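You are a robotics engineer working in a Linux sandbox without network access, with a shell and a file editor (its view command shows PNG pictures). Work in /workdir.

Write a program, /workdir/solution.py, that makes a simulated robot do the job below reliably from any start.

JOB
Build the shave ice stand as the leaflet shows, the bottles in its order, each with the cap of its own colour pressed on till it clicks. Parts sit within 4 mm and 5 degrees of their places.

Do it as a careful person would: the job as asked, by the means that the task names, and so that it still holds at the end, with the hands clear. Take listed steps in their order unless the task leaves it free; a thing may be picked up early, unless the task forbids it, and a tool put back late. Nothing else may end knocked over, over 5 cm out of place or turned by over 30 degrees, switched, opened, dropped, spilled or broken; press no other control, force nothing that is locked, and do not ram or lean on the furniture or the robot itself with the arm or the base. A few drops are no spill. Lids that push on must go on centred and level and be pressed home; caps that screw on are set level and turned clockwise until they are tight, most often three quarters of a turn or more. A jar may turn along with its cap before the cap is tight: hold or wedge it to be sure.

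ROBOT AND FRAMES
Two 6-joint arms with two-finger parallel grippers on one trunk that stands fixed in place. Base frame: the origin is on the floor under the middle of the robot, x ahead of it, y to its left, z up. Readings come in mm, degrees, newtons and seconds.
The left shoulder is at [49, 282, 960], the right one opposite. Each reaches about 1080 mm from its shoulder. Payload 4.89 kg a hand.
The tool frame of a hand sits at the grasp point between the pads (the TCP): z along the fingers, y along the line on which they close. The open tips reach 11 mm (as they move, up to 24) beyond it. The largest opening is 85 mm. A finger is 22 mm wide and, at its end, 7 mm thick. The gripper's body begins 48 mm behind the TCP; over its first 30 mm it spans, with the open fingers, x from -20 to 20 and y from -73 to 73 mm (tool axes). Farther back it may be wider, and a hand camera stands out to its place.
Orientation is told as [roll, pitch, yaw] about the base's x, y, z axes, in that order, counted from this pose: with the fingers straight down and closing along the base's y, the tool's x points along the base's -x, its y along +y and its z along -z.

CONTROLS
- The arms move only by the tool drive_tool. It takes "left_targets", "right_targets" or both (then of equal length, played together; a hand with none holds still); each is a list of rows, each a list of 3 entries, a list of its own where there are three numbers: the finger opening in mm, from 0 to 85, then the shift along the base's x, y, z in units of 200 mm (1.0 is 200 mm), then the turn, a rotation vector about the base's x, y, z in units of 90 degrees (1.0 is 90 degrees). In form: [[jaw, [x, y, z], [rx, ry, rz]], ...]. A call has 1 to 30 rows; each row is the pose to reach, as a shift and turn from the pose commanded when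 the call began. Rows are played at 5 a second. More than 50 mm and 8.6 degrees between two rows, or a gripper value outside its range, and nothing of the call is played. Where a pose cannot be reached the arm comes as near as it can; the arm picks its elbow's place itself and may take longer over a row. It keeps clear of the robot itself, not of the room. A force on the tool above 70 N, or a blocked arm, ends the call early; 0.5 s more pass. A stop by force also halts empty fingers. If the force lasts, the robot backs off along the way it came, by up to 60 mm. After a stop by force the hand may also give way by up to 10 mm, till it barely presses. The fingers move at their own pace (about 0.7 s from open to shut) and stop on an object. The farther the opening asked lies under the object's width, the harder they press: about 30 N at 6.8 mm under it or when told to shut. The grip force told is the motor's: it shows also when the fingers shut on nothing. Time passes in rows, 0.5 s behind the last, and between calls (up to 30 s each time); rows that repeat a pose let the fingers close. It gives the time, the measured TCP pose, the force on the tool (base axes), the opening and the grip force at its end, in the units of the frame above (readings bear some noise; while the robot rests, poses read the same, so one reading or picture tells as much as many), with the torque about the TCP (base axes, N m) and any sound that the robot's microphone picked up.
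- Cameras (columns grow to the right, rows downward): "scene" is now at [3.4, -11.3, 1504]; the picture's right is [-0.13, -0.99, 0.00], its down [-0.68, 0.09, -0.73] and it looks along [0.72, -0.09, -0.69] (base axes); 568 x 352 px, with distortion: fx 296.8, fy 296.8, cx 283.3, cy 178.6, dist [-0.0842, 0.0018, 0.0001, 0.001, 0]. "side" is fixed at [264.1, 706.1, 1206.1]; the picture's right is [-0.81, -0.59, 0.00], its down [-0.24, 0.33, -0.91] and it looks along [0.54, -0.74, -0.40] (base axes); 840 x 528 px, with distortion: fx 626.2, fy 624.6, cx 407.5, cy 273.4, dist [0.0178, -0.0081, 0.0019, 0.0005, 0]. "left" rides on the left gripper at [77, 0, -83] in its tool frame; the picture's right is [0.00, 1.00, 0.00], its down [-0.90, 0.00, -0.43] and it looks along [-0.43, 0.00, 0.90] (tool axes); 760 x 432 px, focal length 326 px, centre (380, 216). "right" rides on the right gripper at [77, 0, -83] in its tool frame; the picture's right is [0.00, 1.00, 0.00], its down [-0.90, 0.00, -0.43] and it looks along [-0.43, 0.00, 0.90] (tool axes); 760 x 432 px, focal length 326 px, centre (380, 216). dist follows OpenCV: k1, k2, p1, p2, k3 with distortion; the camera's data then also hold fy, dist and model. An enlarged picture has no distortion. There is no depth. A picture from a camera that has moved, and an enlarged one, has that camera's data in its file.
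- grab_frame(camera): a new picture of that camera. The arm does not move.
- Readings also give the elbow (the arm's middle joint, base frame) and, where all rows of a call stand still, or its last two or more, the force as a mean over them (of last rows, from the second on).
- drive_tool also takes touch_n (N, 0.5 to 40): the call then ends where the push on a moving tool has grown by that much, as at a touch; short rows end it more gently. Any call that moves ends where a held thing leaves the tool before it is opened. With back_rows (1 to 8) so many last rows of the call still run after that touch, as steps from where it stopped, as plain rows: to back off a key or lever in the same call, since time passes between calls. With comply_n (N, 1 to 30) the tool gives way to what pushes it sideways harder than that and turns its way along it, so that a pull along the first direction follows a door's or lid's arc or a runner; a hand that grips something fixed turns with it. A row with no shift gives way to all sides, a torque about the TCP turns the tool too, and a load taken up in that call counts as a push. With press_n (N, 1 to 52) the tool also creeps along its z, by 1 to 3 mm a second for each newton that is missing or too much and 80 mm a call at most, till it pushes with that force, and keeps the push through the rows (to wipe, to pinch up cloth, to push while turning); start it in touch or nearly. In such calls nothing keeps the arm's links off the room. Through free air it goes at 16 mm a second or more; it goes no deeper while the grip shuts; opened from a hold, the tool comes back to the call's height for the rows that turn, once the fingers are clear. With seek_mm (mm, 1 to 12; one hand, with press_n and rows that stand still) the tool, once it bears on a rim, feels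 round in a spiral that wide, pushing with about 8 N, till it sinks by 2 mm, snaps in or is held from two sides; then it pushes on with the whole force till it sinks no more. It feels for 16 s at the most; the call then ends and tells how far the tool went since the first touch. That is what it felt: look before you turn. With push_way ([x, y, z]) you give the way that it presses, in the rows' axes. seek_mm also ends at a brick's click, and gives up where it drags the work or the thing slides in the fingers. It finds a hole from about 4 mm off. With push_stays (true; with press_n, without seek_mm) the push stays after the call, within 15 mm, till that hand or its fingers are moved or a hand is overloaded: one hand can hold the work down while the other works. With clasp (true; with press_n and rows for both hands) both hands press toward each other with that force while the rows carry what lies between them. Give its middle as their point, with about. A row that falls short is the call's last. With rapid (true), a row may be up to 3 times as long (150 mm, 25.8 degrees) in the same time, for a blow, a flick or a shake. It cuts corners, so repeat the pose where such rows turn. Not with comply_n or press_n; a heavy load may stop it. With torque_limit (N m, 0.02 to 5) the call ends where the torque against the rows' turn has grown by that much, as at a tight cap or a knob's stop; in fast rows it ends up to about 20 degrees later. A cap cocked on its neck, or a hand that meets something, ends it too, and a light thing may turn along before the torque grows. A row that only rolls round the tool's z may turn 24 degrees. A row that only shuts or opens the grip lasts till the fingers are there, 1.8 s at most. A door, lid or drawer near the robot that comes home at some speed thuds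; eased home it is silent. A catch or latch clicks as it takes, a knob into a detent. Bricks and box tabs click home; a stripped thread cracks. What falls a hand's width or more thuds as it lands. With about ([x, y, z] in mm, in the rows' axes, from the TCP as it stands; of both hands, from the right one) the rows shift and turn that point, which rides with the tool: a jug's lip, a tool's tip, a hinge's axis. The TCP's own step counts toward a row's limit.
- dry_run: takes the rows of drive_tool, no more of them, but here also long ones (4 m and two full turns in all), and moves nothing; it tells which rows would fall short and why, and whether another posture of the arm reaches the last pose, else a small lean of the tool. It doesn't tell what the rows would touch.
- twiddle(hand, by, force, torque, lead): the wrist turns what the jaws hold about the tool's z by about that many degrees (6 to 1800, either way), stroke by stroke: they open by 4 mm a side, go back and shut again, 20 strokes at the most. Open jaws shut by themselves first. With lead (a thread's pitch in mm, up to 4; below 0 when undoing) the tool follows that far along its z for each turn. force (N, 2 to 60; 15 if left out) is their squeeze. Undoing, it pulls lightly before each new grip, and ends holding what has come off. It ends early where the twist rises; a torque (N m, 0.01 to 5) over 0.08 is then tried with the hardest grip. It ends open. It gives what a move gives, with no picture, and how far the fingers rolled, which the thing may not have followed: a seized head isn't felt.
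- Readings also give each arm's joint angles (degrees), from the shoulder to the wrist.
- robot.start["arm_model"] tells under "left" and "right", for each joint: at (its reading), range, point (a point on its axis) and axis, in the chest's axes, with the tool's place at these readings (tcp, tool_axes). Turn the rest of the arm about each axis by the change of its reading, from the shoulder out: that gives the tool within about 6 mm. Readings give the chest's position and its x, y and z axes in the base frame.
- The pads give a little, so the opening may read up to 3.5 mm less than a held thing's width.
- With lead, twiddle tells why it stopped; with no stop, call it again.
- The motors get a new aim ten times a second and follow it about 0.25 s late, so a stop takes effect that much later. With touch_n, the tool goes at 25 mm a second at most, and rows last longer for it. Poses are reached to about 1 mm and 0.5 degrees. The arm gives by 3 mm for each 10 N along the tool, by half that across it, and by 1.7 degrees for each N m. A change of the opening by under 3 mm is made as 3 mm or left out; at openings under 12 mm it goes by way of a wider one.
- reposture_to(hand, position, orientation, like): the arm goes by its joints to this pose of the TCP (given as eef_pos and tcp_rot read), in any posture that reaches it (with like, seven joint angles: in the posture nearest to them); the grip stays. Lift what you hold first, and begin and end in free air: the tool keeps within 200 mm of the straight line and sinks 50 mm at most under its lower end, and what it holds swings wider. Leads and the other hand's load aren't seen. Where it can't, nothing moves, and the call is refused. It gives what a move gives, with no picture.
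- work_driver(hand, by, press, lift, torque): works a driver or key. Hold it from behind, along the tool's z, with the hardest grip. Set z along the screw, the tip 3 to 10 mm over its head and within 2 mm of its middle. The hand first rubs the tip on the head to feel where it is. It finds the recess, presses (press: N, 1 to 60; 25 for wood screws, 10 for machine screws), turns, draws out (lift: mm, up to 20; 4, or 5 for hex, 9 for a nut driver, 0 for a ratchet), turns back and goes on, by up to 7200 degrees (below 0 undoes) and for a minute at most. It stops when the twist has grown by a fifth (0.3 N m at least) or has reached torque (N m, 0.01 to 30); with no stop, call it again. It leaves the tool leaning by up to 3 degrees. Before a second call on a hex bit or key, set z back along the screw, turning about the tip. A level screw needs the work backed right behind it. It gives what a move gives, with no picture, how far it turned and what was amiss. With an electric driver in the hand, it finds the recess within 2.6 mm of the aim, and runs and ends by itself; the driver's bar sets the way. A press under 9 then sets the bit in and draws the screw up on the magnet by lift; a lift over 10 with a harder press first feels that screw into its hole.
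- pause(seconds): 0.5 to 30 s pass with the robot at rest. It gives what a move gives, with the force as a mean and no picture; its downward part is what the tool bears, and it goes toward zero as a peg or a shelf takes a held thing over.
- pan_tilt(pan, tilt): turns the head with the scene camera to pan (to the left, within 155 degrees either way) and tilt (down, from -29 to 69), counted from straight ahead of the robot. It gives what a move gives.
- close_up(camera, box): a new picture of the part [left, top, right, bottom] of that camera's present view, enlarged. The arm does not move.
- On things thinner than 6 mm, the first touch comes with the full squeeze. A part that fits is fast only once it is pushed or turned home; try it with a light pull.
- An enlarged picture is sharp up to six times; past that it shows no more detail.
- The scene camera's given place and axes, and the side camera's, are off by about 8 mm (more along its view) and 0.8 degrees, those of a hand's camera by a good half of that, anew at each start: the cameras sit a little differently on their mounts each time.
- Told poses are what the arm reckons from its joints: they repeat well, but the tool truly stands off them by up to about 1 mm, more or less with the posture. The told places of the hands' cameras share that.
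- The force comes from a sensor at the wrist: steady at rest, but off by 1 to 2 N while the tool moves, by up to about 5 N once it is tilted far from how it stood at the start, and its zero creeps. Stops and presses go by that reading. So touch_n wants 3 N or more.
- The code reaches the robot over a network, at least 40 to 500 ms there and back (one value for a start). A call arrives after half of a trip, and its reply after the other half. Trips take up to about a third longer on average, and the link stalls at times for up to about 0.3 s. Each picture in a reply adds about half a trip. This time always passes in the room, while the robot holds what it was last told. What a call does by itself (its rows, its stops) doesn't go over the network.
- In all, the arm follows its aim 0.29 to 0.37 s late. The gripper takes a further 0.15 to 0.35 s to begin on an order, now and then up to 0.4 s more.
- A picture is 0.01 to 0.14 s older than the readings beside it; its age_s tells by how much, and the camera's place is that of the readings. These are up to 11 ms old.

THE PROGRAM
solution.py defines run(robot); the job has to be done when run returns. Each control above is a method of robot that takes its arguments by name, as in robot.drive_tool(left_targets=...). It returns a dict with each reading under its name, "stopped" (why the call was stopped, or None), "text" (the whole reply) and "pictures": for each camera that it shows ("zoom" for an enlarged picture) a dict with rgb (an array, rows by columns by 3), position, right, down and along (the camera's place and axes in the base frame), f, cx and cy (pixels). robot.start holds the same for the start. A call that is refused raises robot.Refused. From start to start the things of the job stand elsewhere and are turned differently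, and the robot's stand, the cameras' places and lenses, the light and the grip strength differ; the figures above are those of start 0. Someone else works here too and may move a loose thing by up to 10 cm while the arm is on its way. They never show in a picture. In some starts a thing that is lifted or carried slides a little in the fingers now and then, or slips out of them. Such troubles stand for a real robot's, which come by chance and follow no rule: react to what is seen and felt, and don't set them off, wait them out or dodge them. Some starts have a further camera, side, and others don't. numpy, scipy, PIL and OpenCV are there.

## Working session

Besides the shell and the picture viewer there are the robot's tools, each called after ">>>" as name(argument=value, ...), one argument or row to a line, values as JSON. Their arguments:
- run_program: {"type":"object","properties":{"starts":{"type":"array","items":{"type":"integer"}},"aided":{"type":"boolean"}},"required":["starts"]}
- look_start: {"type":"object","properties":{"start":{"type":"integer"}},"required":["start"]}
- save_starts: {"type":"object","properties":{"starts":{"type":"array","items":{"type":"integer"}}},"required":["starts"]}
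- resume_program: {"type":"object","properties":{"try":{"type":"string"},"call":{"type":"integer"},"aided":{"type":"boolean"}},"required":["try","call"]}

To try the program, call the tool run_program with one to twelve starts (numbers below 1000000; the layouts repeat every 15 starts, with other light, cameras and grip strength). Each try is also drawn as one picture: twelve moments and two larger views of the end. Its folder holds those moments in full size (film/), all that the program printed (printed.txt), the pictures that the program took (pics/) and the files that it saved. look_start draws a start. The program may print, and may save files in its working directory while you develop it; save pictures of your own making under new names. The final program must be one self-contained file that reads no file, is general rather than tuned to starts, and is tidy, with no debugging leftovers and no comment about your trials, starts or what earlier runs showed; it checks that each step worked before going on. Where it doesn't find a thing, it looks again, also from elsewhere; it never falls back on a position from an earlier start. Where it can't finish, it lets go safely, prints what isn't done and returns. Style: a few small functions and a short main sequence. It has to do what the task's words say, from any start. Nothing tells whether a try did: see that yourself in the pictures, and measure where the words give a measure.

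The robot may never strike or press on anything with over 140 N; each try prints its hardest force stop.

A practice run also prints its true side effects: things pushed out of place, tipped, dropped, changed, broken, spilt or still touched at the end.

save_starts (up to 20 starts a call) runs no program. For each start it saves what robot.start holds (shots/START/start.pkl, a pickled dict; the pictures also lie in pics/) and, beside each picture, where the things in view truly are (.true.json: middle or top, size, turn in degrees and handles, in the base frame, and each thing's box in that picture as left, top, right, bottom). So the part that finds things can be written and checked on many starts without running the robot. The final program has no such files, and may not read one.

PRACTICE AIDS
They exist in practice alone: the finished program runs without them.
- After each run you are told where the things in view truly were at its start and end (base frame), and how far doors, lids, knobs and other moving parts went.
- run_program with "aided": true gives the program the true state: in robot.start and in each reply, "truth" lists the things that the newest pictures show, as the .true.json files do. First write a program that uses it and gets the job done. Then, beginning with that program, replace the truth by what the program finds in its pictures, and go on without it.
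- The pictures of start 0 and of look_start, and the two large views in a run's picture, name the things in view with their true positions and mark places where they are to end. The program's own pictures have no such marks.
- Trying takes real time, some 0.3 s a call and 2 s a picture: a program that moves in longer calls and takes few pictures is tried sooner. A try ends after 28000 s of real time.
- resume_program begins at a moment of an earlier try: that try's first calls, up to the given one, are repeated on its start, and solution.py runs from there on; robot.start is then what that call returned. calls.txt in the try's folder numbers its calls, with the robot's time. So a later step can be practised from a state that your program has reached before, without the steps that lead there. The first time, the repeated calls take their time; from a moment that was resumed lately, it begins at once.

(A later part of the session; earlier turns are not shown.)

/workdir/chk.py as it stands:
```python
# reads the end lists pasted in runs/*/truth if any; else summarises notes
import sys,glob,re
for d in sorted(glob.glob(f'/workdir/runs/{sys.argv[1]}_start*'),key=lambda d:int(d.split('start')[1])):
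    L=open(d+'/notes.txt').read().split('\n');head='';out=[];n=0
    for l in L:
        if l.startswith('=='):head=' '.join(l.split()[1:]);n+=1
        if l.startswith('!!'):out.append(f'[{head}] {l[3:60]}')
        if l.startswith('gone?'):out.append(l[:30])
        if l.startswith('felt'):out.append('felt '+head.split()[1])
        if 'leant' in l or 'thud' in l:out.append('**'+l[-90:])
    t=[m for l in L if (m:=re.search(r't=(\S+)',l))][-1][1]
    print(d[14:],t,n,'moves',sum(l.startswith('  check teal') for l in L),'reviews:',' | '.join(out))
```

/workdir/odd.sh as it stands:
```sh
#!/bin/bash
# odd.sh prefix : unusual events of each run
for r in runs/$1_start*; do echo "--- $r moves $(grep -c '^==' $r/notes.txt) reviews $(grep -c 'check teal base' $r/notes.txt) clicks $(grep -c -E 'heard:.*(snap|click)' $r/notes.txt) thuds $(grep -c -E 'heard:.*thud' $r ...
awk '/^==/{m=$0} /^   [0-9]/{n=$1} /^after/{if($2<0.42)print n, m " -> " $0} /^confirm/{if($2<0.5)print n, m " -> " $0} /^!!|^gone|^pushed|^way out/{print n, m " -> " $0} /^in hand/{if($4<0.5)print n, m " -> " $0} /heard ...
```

>>> run_program(
  starts=[212,213,214,215,216,217,218,219,220,222,223,224],
)

```text
start 212: the program ran to its end; ended at 1168 s after 375 calls; force stops 0; side effects: none; picture: runs/026_start212/film.png
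truly, at the start (base frame, mm): stand base middle [852.0, -35.0, 752.0], turned 94.0 degrees; five-hole rail middle [688.0, 131.0, 745.0], turned -86.0 degrees; three-hole rail middle [676.0, -234.0, 745.0], turned 92.0 degrees; surfboard sign middle [964.0, -347.0, 833.0], turned -63.0 degrees; stepped end block middle [821.0, -278.0, 769.0], turned -89.0 degrees; stepped end block middle [822.0, -360.0, 769.0], turned -77.0 degrees; cherry bottle middle [727.0, 384.0, 795.0], turned -42.0 degrees; mango bottle middle [996.0, 228.0, 795.0], turned -180.0 degrees; lemon bottle middle [897.0, 401.0, 795.0], turned -143.0 degrees; lime bottle middle [909.0, 226.0, 795.0], turned 77.0 degrees; coconut bottle middle [812.0, 386.0, 795.0], turned -157.0 degrees; shave ice cup middle [949.0, -503.0, 770.0], turned -11.0 degrees; shave ice cup middle [863.0, -574.0, 770.0], turned 96.0 degrees; shave ice cup middle [763.0, -478.0, 770.0], turned 117.0 degrees; nozzle cap middle [780.0, 220.0, 750.0], turned 69.0 degrees; nozzle cap middle [832.0, 244.0, 750.0], turned 163.0 degrees
truly, at the end (base frame, mm): stand base middle [851.0, -37.0, 752.0], turned 94.0 degrees; five-hole rail middle [830.0, -39.0, 807.0], turned -86.0 degrees; three-hole rail middle [904.0, -34.0, 782.0], turned 94.0 degrees; surfboard sign middle [777.0, -43.0, 850.0], turned -86.0 degrees; stepped end block middle [855.0, 123.0, 786.0], turned 94.0 degrees; stepped end block middle [878.0, -196.0, 786.0], turned 94.0 degrees; cherry bottle middle [837.0, -153.0, 812.0], turned -75.0 degrees; mango bottle middle [834.0, -96.0, 812.0], turned 122.0 degrees; lemon bottle middle [830.0, -39.0, 812.0], turned -174.0 degrees; lime bottle middle [827.0, 17.0, 812.0], turned 27.0 degrees; coconut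 bottle middle [822.0, 74.0, 812.0], turned -170.0 degrees; shave ice cup middle [903.0, -34.0, 787.0], turned -3.0 degrees; shave ice cup middle [911.0, -124.0, 787.0], turned -92.0 degrees; shave ice cup middle [898.0, 57.0, 787.0], turned 129.0 degrees; nozzle cap middle [837.0, -153.0, 876.0], turned 159.0 degrees; nozzle cap middle [834.0, -96.0, 876.0], turned 140.0 degrees
The stand is built.

start 213: the program ran to its end; ended at 1100 s after 352 calls; force stops 0; side effects: none; picture: runs/026_start213/film.png
truly, at the start (base frame, mm): stand base middle [901.0, -50.0, 752.0], turned -91.0 degrees; five-hole rail middle [669.0, 150.0, 745.0], turned -94.0 degrees; three-hole rail middle [662.0, -225.0, 745.0], turned -88.0 degrees; surfboard sign middle [915.0, -324.0, 833.0], turned -95.0 degrees; stepped end block middle [802.0, -268.0, 769.0], turned -93.0 degrees; stepped end block middle [786.0, -363.0, 769.0], turned 82.0 degrees; cherry bottle middle [816.0, 317.0, 795.0], turned 177.0 degrees; mango bottle middle [1053.0, 290.0, 795.0], turned 53.0 degrees; lemon bottle middle [788.0, 245.0, 795.0], turned -179.0 degrees; lime bottle middle [855.0, 215.0, 795.0], turned -136.0 degrees; coconut bottle middle [949.0, 203.0, 795.0], turned -26.0 degrees; shave ice cup middle [747.0, -467.0, 770.0], turned 148.0 degrees; shave ice cup middle [941.0, -511.0, 770.0], turned -162.0 degrees; shave ice cup middle [1057.0, -403.0, 770.0], turned -163.0 degrees; nozzle cap middle [1107.0, 195.0, 750.0], turned -96.0 degrees; nozzle cap middle [960.0, 355.0, 750.0], turned -147.0 degrees
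truly, at the end (base frame, mm): stand base middle [901.0, -50.0, 752.0], turned -91.0 degrees; five-hole rail middle [924.0, -50.0, 807.0], turned -91.0 degrees; three-hole rail middle [849.0, -48.0, 782.0], turned -91.0 degrees; surfboard sign middle [975.0, -50.0, 850.0], turned -91.0 degrees; stepped end block middle [889.0, 111.0, 786.0], turned -91.0 degrees; stepped end block middle [884.0, -209.0, 786.0], turned -91.0 degrees; cherry bottle middle [927.0, 64.0, 812.0], turned 166.0 degrees; mango bottle middle [925.0, 6.0, 812.0], turned 12.0 degrees; lemon bottle middle [924.0, -49.0, 812.0], turned 136.0 degrees; lime bottle middle [922.0, -107.0, 812.0], turned -127.0 degrees; coconut bottle middle [923.0, -164.0, 812.0], turned -40.0 degrees; shave ice cup middle [848.0, -138.0, 787.0], turned 175.0 degrees; shave ice cup middle [851.0, 42.0, 787.0], turned -132.0 degrees; shave ice cup middle [849.0, -48.0, 787.0], turned -150.0 degrees; nozzle cap middle [927.0, 64.0, 876.0], turned 77.0 degrees; nozzle cap middle [925.0, 6.0, 876.0], turned -175.0 degrees
The stand is built.

start 214: the program ran to its end; ended at 1006 s after 349 calls; force stops 0; side effects: none; picture: runs/026_start214/film.png
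truly, at the start (base frame, mm): stand base middle [881.0, -92.0, 752.0], turned -93.0 degrees; five-hole rail middle [691.0, 95.0, 745.0], turned -88.0 degrees; three-hole rail middle [698.0, -294.0, 745.0], turned -89.0 degrees; surfboard sign middle [957.0, -374.0, 833.0], turned -92.0 degrees; stepped end block middle [822.0, -320.0, 769.0], turned -98.0 degrees; stepped end block middle [712.0, -560.0, 769.0], turned -13.0 degrees; cherry bottle middle [819.0, 206.0, 795.0], turned -173.0 degrees; mango bottle middle [960.0, 380.0, 795.0], turned 106.0 degrees; lemon bottle middle [750.0, 337.0, 795.0], turned -88.0 degrees; lime bottle middle [838.0, 275.0, 795.0], turned -87.0 degrees; coconut bottle middle [923.0, 187.0, 795.0], turned -162.0 degrees; shave ice cup middle [1093.0, -470.0, 770.0], turned 161.0 degrees; shave ice cup middle [820.0, -435.0, 770.0], turned -92.0 degrees; shave ice cup middle [880.0, -628.0, 770.0], turned -59.0 degrees; nozzle cap middle [771.0, 280.0, 750.0], turned 111.0 degrees; nozzle cap middle [689.0, 364.0, 750.0], turned -6.0 degrees
truly, at the end (base frame, mm): stand base middle [875.0, -98.0, 752.0], turned -94.0 degrees; five-hole rail middle [897.0, -99.0, 807.0], turned -94.0 degrees; three-hole rail middle [822.0, -94.0, 782.0], turned 85.0 degrees; surfboard sign middle [949.0, -104.0, 850.0], turned -95.0 degrees; stepped end block middle [872.0, 63.0, 786.0], turned -94.0 degrees; stepped end block middle [847.0, -256.0, 786.0], turned -94.0 degrees; cherry bottle middle [906.0, 14.0, 812.0], turned 127.0 degrees; mango bottle middle [901.0, -43.0, 812.0], turned 41.0 degrees; lemon bottle middle [898.0, -98.0, 812.0], turned -114.0 degrees; lime bottle middle [893.0, -156.0, 812.0], turned -108.0 degrees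; coconut bottle middle [889.0, -213.0, 812.0], turned 173.0 degrees; shave ice cup middle [822.0, -93.0, 787.0], turned 166.0 degrees; shave ice cup middle [815.0, -184.0, 787.0], turned -76.0 degrees; shave ice cup middle [829.0, -4.0, 787.0], turned -25.0 degrees; nozzle cap middle [906.0, 14.0, 876.0], turned 136.0 degrees; nozzle cap middle [901.0, -43.0, 876.0], turned 145.0 degrees
The stand is built.

start 215: the program ran to its end; ended at 1072 s after 357 calls; force stops 0; side effects: none; picture: runs/026_start215/film.png
truly, at the start (base frame, mm): stand base middle [865.0, -100.0, 752.0], turned -90.0 degrees; five-hole rail middle [679.0, 68.0, 745.0], turned 85.0 degrees; three-hole rail middle [637.0, -417.0, 745.0], turned -88.0 degrees; surfboard sign middle [956.0, -377.0, 833.0], turned -89.0 degrees; stepped end block middle [814.0, -325.0, 769.0], turned -88.0 degrees; stepped end block middle [703.0, -204.0, 769.0], turned 0.0 degrees; cherry bottle middle [873.0, 423.0, 795.0], turned -50.0 degrees; mango bottle middle [783.0, 321.0, 795.0], turned -52.0 degrees; lemon bottle middle [856.0, 250.0, 795.0], turned 39.0 degrees; lime bottle middle [814.0, 123.0, 795.0], turned 90.0 degrees; coconut bottle middle [1086.0, 322.0, 795.0], turned 20.0 degrees; shave ice cup middle [813.0, -448.0, 770.0], turned -8.0 degrees; shave ice cup middle [906.0, -587.0, 770.0], turned 62.0 degrees; shave ice cup middle [1105.0, -516.0, 770.0], turned -66.0 degrees; nozzle cap middle [784.0, 187.0, 760.0], turned -167.0 degrees; nozzle cap middle [906.0, 136.0, 750.0], turned -29.0 degrees
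truly, at the end (base frame, mm): stand base middle [864.0, -103.0, 752.0], turned -90.0 degrees; five-hole rail middle [886.0, -102.0, 807.0], turned 90.0 degrees; three-hole rail middle [812.0, -102.0, 782.0], turned 90.0 degrees; surfboard sign middle [938.0, -103.0, 850.0], turned -90.0 degrees; stepped end block middle [850.0, 58.0, 786.0], turned -90.0 degrees; stepped end block middle [848.0, -263.0, 786.0], turned -90.0 degrees; cherry bottle middle [888.0, 11.0, 812.0], turned -97.0 degrees; mango bottle middle [887.0, -45.0, 812.0], turned -78.0 degrees; lemon bottle middle [886.0, -103.0, 812.0], turned -7.0 degrees; lime bottle middle [885.0, -159.0, 812.0], turned 62.0 degrees; coconut bottle middle [885.0, -216.0, 812.0], turned -21.0 degrees; shave ice cup middle [811.0, -102.0, 787.0], turned 34.0 degrees; shave ice cup middle [813.0, -12.0, 787.0], turned 104.0 degrees; shave ice cup middle [812.0, -193.0, 787.0], turned -53.0 degrees; nozzle cap middle [888.0, 11.0, 876.0], turned 179.0 degrees; nozzle cap middle [887.0, -45.0, 876.0], turned -174.0 degrees
The stand is built.

start 216: the program ran to its end; ended at 944 s after 363 calls; force stops 0; side effects: none; picture: runs/026_start216/film.png
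truly, at the start (base frame, mm): stand base middle [860.0, -101.0, 752.0], turned -90.0 degrees; five-hole rail middle [670.0, 245.0, 745.0], turned 79.0 degrees; three-hole rail middle [676.0, -257.0, 745.0], turned -98.0 degrees; surfboard sign middle [966.0, -388.0, 833.0], turned -77.0 degrees; stepped end block middle [815.0, -326.0, 769.0], turned -97.0 degrees; stepped end block middle [842.0, -385.0, 769.0], turned -95.0 degrees; cherry bottle middle [839.0, 257.0, 795.0], turned 1.0 degrees; mango bottle middle [1017.0, 38.0, 795.0], turned 57.0 degrees; lemon bottle middle [844.0, 148.0, 795.0], turned 170.0 degrees; lime bottle middle [1043.0, 249.0, 795.0], turned -146.0 degrees; coconut bottle middle [947.0, 247.0, 795.0], turned 131.0 degrees; shave ice cup middle [699.0, -553.0, 770.0], turned 170.0 degrees; shave ice cup middle [937.0, -525.0, 770.0], turned -98.0 degrees; shave ice cup middle [1105.0, -361.0, 770.0], turned -123.0 degrees; nozzle cap middle [711.0, 11.0, 750.0], turned 122.0 degrees; nozzle cap middle [909.0, 125.0, 750.0], turned -64.0 degrees
truly, at the end (base frame, mm): stand base middle [860.0, -101.0, 752.0], turned -90.0 degrees; five-hole rail middle [882.0, -100.0, 807.0], turned 89.0 degrees; three-hole rail middle [808.0, -101.0, 782.0], turned -91.0 degrees; surfboard sign middle [934.0, -102.0, 850.0], turned -90.0 degrees; stepped end block middle [847.0, 59.0, 786.0], turned -90.0 degrees; stepped end block middle [843.0, -261.0, 786.0], turned -90.0 degrees; cherry bottle middle [883.0, 13.0, 812.0], turned -19.0 degrees; mango bottle middle [883.0, -44.0, 812.0], turned 66.0 degrees; lemon bottle middle [882.0, -101.0, 812.0], turned 152.0 degrees; lime bottle middle [881.0, -158.0, 812.0], turned -173.0 degrees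; coconut bottle middle [880.0, -215.0, 812.0], turned 94.0 degrees; shave ice cup middle [807.0, -190.0, 787.0], turned -155.0 degrees; shave ice cup middle [809.0, -11.0, 787.0], turned -62.0 degrees; shave ice cup middle [809.0, -100.0, 787.0], turned -123.0 degrees; nozzle cap middle [883.0, 13.0, 876.0], turned 140.0 degrees; nozzle cap middle [883.0, -44.0, 876.0], turned -174.0 degrees
The stand is built.

start 217: the program ran to its end; ended at 986 s after 358 calls; force stops 0; side effects: none; picture: runs/026_start217/film.png
truly, at the start (base frame, mm): stand base middle [856.0, -104.0, 752.0], turned -90.0 degrees; five-hole rail middle [685.0, 100.0, 745.0], turned -89.0 degrees; three-hole rail middle [665.0, -322.0, 745.0], turned -91.0 degrees; surfboard sign middle [1012.0, -385.0, 833.0], turned -63.0 degrees; stepped end block middle [829.0, -333.0, 769.0], turned -96.0 degrees; stepped end block middle [741.0, -582.0, 769.0], turned 62.0 degrees; cherry bottle middle [827.0, 242.0, 795.0], turned -1.0 degrees; mango bottle middle [741.0, 341.0, 795.0], turned 60.0 degrees; lemon bottle middle [757.0, 201.0, 795.0], turned -176.0 degrees; lime bottle middle [848.0, 168.0, 795.0], turned -110.0 degrees; coconut bottle middle [941.0, 187.0, 795.0], turned 83.0 degrees; shave ice cup middle [762.0, -409.0, 770.0], turned -19.0 degrees; shave ice cup middle [869.0, -521.0, 770.0], turned -11.0 degrees; shave ice cup middle [1096.0, -539.0, 770.0], turned -120.0 degrees; nozzle cap middle [937.0, 255.0, 750.0], turned -6.0 degrees; nozzle cap middle [767.0, 396.0, 750.0], turned -151.0 degrees
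truly, at the end (base frame, mm): stand base middle [856.0, -106.0, 752.0], turned -90.0 degrees; five-hole rail middle [879.0, -106.0, 807.0], turned 90.0 degrees; three-hole rail middle [804.0, -105.0, 782.0], turned 90.0 degrees; surfboard sign middle [930.0, -106.0, 850.0], turned -90.0 degrees; stepped end block middle [840.0, 54.0, 786.0], turned -90.0 degrees; stepped end block middle [842.0, -266.0, 786.0], turned -90.0 degrees; cherry bottle middle [879.0, 7.0, 812.0], turned -12.0 degrees; mango bottle middle [878.0, -49.0, 812.0], turned 38.0 degrees; lemon bottle middle [878.0, -106.0, 812.0], turned -175.0 degrees; lime bottle middle [879.0, -164.0, 812.0], turned -96.0 degrees; coconut bottle middle [881.0, -221.0, 812.0], turned 57.0 degrees; shave ice cup middle [804.0, -106.0, 787.0], turned 22.0 degrees; shave ice cup middle [803.0, -15.0, 787.0], turned 23.0 degrees; shave ice cup middle [805.0, -196.0, 787.0], turned -103.0 degrees; nozzle cap middle [879.0, 7.0, 876.0], turned 135.0 degrees; nozzle cap middle [878.0, -49.0, 876.0], turned -177.0 degrees
The stand is built.

start 218: the program ran to its end; ended at 996 s after 355 calls; force stops 0; side effects: none; picture: runs/026_start218/film.png
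truly, at the start (base frame, mm): stand base middle [844.0, -82.0, 752.0], turned -88.0 degrees; five-hole rail middle [690.0, 94.0, 745.0], turned -89.0 degrees; three-hole rail middle [650.0, -297.0, 745.0], turned -90.0 degrees; surfboard sign middle [922.0, -394.0, 833.0], turned -84.0 degrees; stepped end block middle [813.0, -338.0, 769.0], turned -94.0 degrees; stepped end block middle [788.0, -440.0, 769.0], turned 72.0 degrees; cherry bottle middle [957.0, 246.0, 795.0], turned 106.0 degrees; mango bottle middle [1017.0, 91.0, 795.0], turned 26.0 degrees; lemon bottle middle [930.0, 316.0, 795.0], turned 173.0 degrees; lime bottle middle [1041.0, 199.0, 795.0], turned -68.0 degrees; coconut bottle middle [914.0, 166.0, 795.0], turned 57.0 degrees; shave ice cup middle [680.0, -530.0, 770.0], turned -34.0 degrees; shave ice cup middle [962.0, -586.0, 770.0], turned 2.0 degrees; shave ice cup middle [1073.0, -483.0, 770.0], turned -81.0 degrees; nozzle cap middle [920.0, 391.0, 750.0], turned -168.0 degrees; nozzle cap middle [802.0, 379.0, 750.0], turned 85.0 degrees
truly, at the end (base frame, mm): stand base middle [836.0, -86.0, 752.0], turned -87.0 degrees; five-hole rail middle [858.0, -85.0, 807.0], turned 93.0 degrees; three-hole rail middle [783.0, -90.0, 782.0], turned 93.0 degrees; surfboard sign middle [909.0, -82.0, 850.0], turned -86.0 degrees; stepped end block middle [811.0, 72.0, 786.0], turned -87.0 degrees; stepped end block middle [830.0, -247.0, 786.0], turned -86.0 degrees; cherry bottle middle [852.0, 29.0, 812.0], turned 83.0 degrees; mango bottle middle [855.0, -27.0, 812.0], turned -32.0 degrees; lemon bottle middle [858.0, -84.0, 812.0], turned 180.0 degrees; lime bottle middle [861.0, -140.0, 812.0], turned -93.0 degrees; coconut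 bottle middle [865.0, -199.0, 812.0], turned 29.0 degrees; shave ice cup middle [778.0, -1.0, 787.0], turned 11.0 degrees; shave ice cup middle [784.0, -90.0, 787.0], turned 31.0 degrees; shave ice cup middle [786.0, -180.0, 787.0], turned -71.0 degrees; nozzle cap middle [852.0, 29.0, 876.0], turned 110.0 degrees; nozzle cap middle [855.0, -27.0, 876.0], turned 158.0 degrees
The stand is built.

start 219: the program ran to its end; ended at 1115 s after 389 calls; force stops 0; side effects: none; picture: runs/026_start219/film.png
truly, at the start (base frame, mm): stand base middle [862.0, -89.0, 752.0], turned 88.0 degrees; five-hole rail middle [663.0, 152.0, 745.0], turned 91.0 degrees; three-hole rail middle [698.0, -244.0, 745.0], turned -97.0 degrees; surfboard sign middle [966.0, -386.0, 833.0], turned -81.0 degrees; stepped end block middle [869.0, -598.0, 769.0], turned 42.0 degrees; stepped end block middle [830.0, -408.0, 769.0], turned 84.0 degrees; cherry bottle middle [907.0, 396.0, 795.0], turned 52.0 degrees; mango bottle middle [818.0, 245.0, 795.0], turned -160.0 degrees; lemon bottle middle [796.0, 404.0, 795.0], turned 123.0 degrees; lime bottle middle [926.0, 214.0, 795.0], turned -73.0 degrees; coconut bottle middle [817.0, 161.0, 795.0], turned 178.0 degrees; shave ice cup middle [1116.0, -367.0, 770.0], turned 87.0 degrees; shave ice cup middle [691.0, -605.0, 770.0], turned -94.0 degrees; shave ice cup middle [1049.0, -497.0, 770.0], turned -170.0 degrees; nozzle cap middle [1089.0, 208.0, 750.0], turned -11.0 degrees; nozzle cap middle [741.0, 150.0, 750.0], turned 169.0 degrees
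truly, at the end (base frame, mm): stand base middle [862.0, -89.0, 752.0], turned 88.0 degrees; five-hole rail middle [841.0, -87.0, 807.0], turned 88.0 degrees; three-hole rail middle [913.0, -89.0, 782.0], turned -92.0 degrees; surfboard sign middle [788.0, -86.0, 850.0], turned -92.0 degrees; stepped end block middle [872.0, -248.0, 786.0], turned 88.0 degrees; stepped end block middle [882.0, 71.0, 786.0], turned 88.0 degrees; cherry bottle middle [839.0, -200.0, 812.0], turned 12.0 degrees; mango bottle middle [839.0, -144.0, 812.0], turned 154.0 degrees; lemon bottle middle [841.0, -88.0, 812.0], turned 96.0 degrees; lime bottle middle [843.0, -30.0, 812.0], turned -125.0 degrees; coconut bottle middle [844.0, 26.0, 812.0], turned -158.0 degrees; shave ice cup middle [916.0, 0.0, 787.0], turned -102.0 degrees; shave ice cup middle [912.0, -179.0, 787.0], turned 88.0 degrees; shave ice cup middle [913.0, -88.0, 787.0], turned 179.0 degrees; nozzle cap middle [839.0, -200.0, 876.0], turned 175.0 degrees; nozzle cap middle [839.0, -144.0, 876.0], turned -174.0 degrees
The stand is built.

start 220: the program ran to its end; ended at 1095 s after 371 calls; force stops 0; side effects: none; picture: runs/026_start220/film.png
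truly, at the start (base frame, mm): stand base middle [847.0, -17.0, 752.0], turned -88.0 degrees; five-hole rail middle [685.0, 150.0, 745.0], turned -89.0 degrees; three-hole rail middle [672.0, -322.0, 745.0], turned -86.0 degrees; surfboard sign middle [975.0, -358.0, 833.0], turned -82.0 degrees; stepped end block middle [824.0, -251.0, 769.0], turned -71.0 degrees; stepped end block middle [1112.0, -399.0, 769.0], turned 18.0 degrees; cherry bottle middle [851.0, 295.0, 795.0], turned -43.0 degrees; mango bottle middle [967.0, 313.0, 795.0], turned 87.0 degrees; lemon bottle middle [814.0, 223.0, 795.0], turned 52.0 degrees; lime bottle middle [968.0, 233.0, 795.0], turned 33.0 degrees; coconut bottle middle [886.0, 215.0, 795.0], turned -167.0 degrees; shave ice cup middle [784.0, -335.0, 770.0], turned 106.0 degrees; shave ice cup middle [832.0, -513.0, 770.0], turned 122.0 degrees; shave ice cup middle [894.0, -414.0, 770.0], turned -75.0 degrees; nozzle cap middle [712.0, 394.0, 750.0], turned 37.0 degrees; nozzle cap middle [783.0, 297.0, 750.0], turned 46.0 degrees
truly, at the end (base frame, mm): stand base middle [846.0, -20.0, 752.0], turned -89.0 degrees; five-hole rail middle [869.0, -19.0, 807.0], turned -89.0 degrees; three-hole rail middle [795.0, -20.0, 782.0], turned 91.0 degrees; surfboard sign middle [921.0, -18.0, 850.0], turned -89.0 degrees; stepped end block middle [829.0, 140.0, 786.0], turned -89.0 degrees; stepped end block middle [835.0, -180.0, 786.0], turned -89.0 degrees; cherry bottle middle [868.0, 94.0, 812.0], turned -29.0 degrees; mango bottle middle [869.0, 38.0, 812.0], turned 66.0 degrees; lemon bottle middle [870.0, -19.0, 812.0], turned 9.0 degrees; lime bottle middle [871.0, -75.0, 812.0], turned -18.0 degrees; coconut bottle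 middle [872.0, -133.0, 812.0], turned -146.0 degrees; shave ice cup middle [797.0, -110.0, 787.0], turned 151.0 degrees; shave ice cup middle [793.0, 70.0, 787.0], turned 156.0 degrees; shave ice cup middle [794.0, -20.0, 787.0], turned -54.0 degrees; nozzle cap middle [868.0, 94.0, 876.0], turned 122.0 degrees; nozzle cap middle [869.0, 38.0, 876.0], turned 157.0 degrees
The stand is built.

start 222: the program ran to its end; ended at 1321 s after 460 calls; force stops 0; side effects: none; picture: runs/026_start222/film.png
truly, at the start (base frame, mm): stand base middle [865.0, -100.0, 752.0], turned -90.0 degrees; five-hole rail middle [715.0, 110.0, 745.0], turned -92.0 degrees; three-hole rail middle [649.0, -268.0, 745.0], turned -91.0 degrees; surfboard sign middle [945.0, -365.0, 833.0], turned -87.0 degrees; stepped end block middle [828.0, -317.0, 769.0], turned 83.0 degrees; stepped end block middle [765.0, -420.0, 769.0], turned -156.0 degrees; cherry bottle middle [938.0, 317.0, 795.0], turned -100.0 degrees; mango bottle middle [1028.0, 240.0, 795.0], turned 147.0 degrees; lemon bottle middle [1077.0, 319.0, 795.0], turned 49.0 degrees; lime bottle middle [865.0, 222.0, 795.0], turned -11.0 degrees; coconut bottle middle [852.0, 412.0, 795.0], turned -12.0 degrees; shave ice cup middle [876.0, -529.0, 770.0], turned -116.0 degrees; shave ice cup middle [666.0, -580.0, 770.0], turned -109.0 degrees; shave ice cup middle [969.0, -527.0, 770.0], turned -25.0 degrees; nozzle cap middle [712.0, -106.0, 750.0], turned 123.0 degrees; nozzle cap middle [920.0, 118.0, 750.0], turned -170.0 degrees
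truly, at the end (base frame, mm): stand base middle [865.0, -100.0, 752.0], turned -90.0 degrees; five-hole rail middle [888.0, -99.0, 807.0], turned -90.0 degrees; three-hole rail middle [814.0, -100.0, 782.0], turned -90.0 degrees; surfboard sign middle [939.0, -100.0, 850.0], turned -90.0 degrees; stepped end block middle [851.0, 60.0, 786.0], turned -90.0 degrees; stepped end block middle [850.0, -260.0, 786.0], turned -90.0 degrees; cherry bottle middle [888.0, 14.0, 812.0], turned -128.0 degrees; mango bottle middle [887.0, -43.0, 812.0], turned 101.0 degrees; lemon bottle middle [889.0, -99.0, 812.0], turned 17.0 degrees; lime bottle middle [887.0, -156.0, 812.0], turned -22.0 degrees; coconut bottle middle [888.0, -212.0, 812.0], turned -60.0 degrees; shave ice cup middle [814.0, -100.0, 787.0], turned -61.0 degrees; shave ice cup middle [814.0, -10.0, 787.0], turned 81.0 degrees; shave ice cup middle [813.0, -189.0, 787.0], turned -4.0 degrees; nozzle cap middle [888.0, 14.0, 876.0], turned -175.0 degrees; nozzle cap middle [887.0, -43.0, 876.0], turned 170.0 degrees
pink cup: it slipped out of the fingers
pink cup: it has slid too far in the fingers
The stand is built.

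start 223: the program ran to its end; ended at 882 s after 334 calls; force stops 0; side effects: none; picture: runs/026_start223/film.png
truly, at the start (base frame, mm): stand base middle [891.0, -101.0, 752.0], turned -88.0 degrees; five-hole rail middle [701.0, 107.0, 745.0], turned -88.0 degrees; three-hole rail middle [657.0, -275.0, 745.0], turned -98.0 degrees; surfboard sign middle [949.0, -397.0, 833.0], turned -99.0 degrees; stepped end block middle [752.0, -302.0, 769.0], turned -7.0 degrees; stepped end block middle [859.0, -435.0, 769.0], turned 144.0 degrees; cherry bottle middle [1098.0, 245.0, 795.0], turned 55.0 degrees; mango bottle middle [966.0, 366.0, 795.0], turned 66.0 degrees; lemon bottle middle [885.0, 295.0, 795.0], turned -84.0 degrees; lime bottle middle [879.0, 132.0, 795.0], turned -180.0 degrees; coconut bottle middle [975.0, 245.0, 795.0], turned 141.0 degrees; shave ice cup middle [715.0, -521.0, 770.0], turned 63.0 degrees; shave ice cup middle [908.0, -624.0, 770.0], turned 153.0 degrees; shave ice cup middle [1098.0, -446.0, 770.0], turned -65.0 degrees; nozzle cap middle [810.0, 142.0, 750.0], turned 172.0 degrees; nozzle cap middle [819.0, 297.0, 750.0], turned -113.0 degrees
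truly, at the end (base frame, mm): stand base middle [890.0, -102.0, 752.0], turned -88.0 degrees; five-hole rail middle [913.0, -101.0, 807.0], turned -88.0 degrees; three-hole rail middle [838.0, -104.0, 782.0], turned -88.0 degrees; surfboard sign middle [964.0, -100.0, 850.0], turned -88.0 degrees; stepped end block middle [880.0, -262.0, 786.0], turned -88.0 degrees; stepped end block middle [870.0, 57.0, 786.0], turned -88.0 degrees; cherry bottle middle [909.0, 13.0, 812.0], turned 17.0 degrees; mango bottle middle [911.0, -45.0, 812.0], turned 32.0 degrees; lemon bottle middle [912.0, -101.0, 812.0], turned -105.0 degrees; lime bottle middle [915.0, -158.0, 812.0], turned 156.0 degrees; coconut bottle middle [918.0, -215.0, 812.0], turned 129.0 degrees; shave ice cup middle [837.0, -104.0, 787.0], turned 122.0 degrees; shave ice cup middle [834.0, -15.0, 787.0], turned -156.0 degrees; shave ice cup middle [840.0, -193.0, 787.0], turned -76.0 degrees; nozzle cap middle [909.0, 13.0, 876.0], turned 89.0 degrees; nozzle cap middle [911.0, -45.0, 876.0], turned 158.0 degrees
The stand is built.

start 224: the program ran to its end; ended at 1025 s after 379 calls; force stops 0; side effects: none; picture: runs/026_start224/film.png
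truly, at the start (base frame, mm): stand base middle [879.0, -39.0, 752.0], turned -94.0 degrees; five-hole rail middle [683.0, 193.0, 745.0], turned -89.0 degrees; three-hole rail middle [686.0, -219.0, 745.0], turned -87.0 degrees; surfboard sign middle [996.0, -348.0, 833.0], turned -105.0 degrees; stepped end block middle [617.0, -289.0, 769.0], turned -1.0 degrees; stepped end block middle [806.0, -326.0, 769.0], turned -75.0 degrees; cherry bottle middle [893.0, 341.0, 795.0], turned -128.0 degrees; mango bottle middle [855.0, 266.0, 795.0], turned -97.0 degrees; lemon bottle middle [657.0, 420.0, 795.0], turned -150.0 degrees; lime bottle middle [939.0, 209.0, 795.0], turned 33.0 degrees; coconut bottle middle [758.0, 365.0, 795.0], turned -167.0 degrees; shave ice cup middle [741.0, -469.0, 770.0], turned 26.0 degrees; shave ice cup middle [831.0, -519.0, 770.0], turned 175.0 degrees; shave ice cup middle [934.0, -484.0, 770.0], turned -22.0 degrees; nozzle cap middle [859.0, 202.0, 750.0], turned 151.0 degrees; nozzle cap middle [914.0, 276.0, 750.0], turned 165.0 degrees
truly, at the end (base frame, mm): stand base middle [874.0, -45.0, 752.0], turned -93.0 degrees; five-hole rail middle [896.0, -46.0, 807.0], turned -93.0 degrees; three-hole rail middle [822.0, -42.0, 782.0], turned -93.0 degrees; surfboard sign middle [948.0, -49.0, 850.0], turned -93.0 degrees; stepped end block middle [850.0, -204.0, 786.0], turned -93.0 degrees; stepped end block middle [867.0, 115.0, 786.0], turned -93.0 degrees; cherry bottle middle [902.0, 68.0, 812.0], turned -174.0 degrees; mango bottle middle [899.0, 10.0, 812.0], turned -166.0 degrees; lemon bottle middle [896.0, -46.0, 812.0], turned 166.0 degrees; lime bottle middle [894.0, -103.0, 812.0], turned 0.0 degrees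; coconut bottle middle [890.0, -161.0, 812.0], turned 158.0 degrees; shave ice cup middle [827.0, 48.0, 787.0], turned 62.0 degrees; shave ice cup middle [817.0, -132.0, 787.0], turned -150.0 degrees; shave ice cup middle [822.0, -42.0, 787.0], turned 10.0 degrees; nozzle cap middle [902.0, 68.0, 876.0], turned 151.0 degrees; nozzle cap middle [899.0, 10.0, 876.0], turned 149.0 degrees
yellow bottle: it slipped out of the fingers
The stand is built.
```

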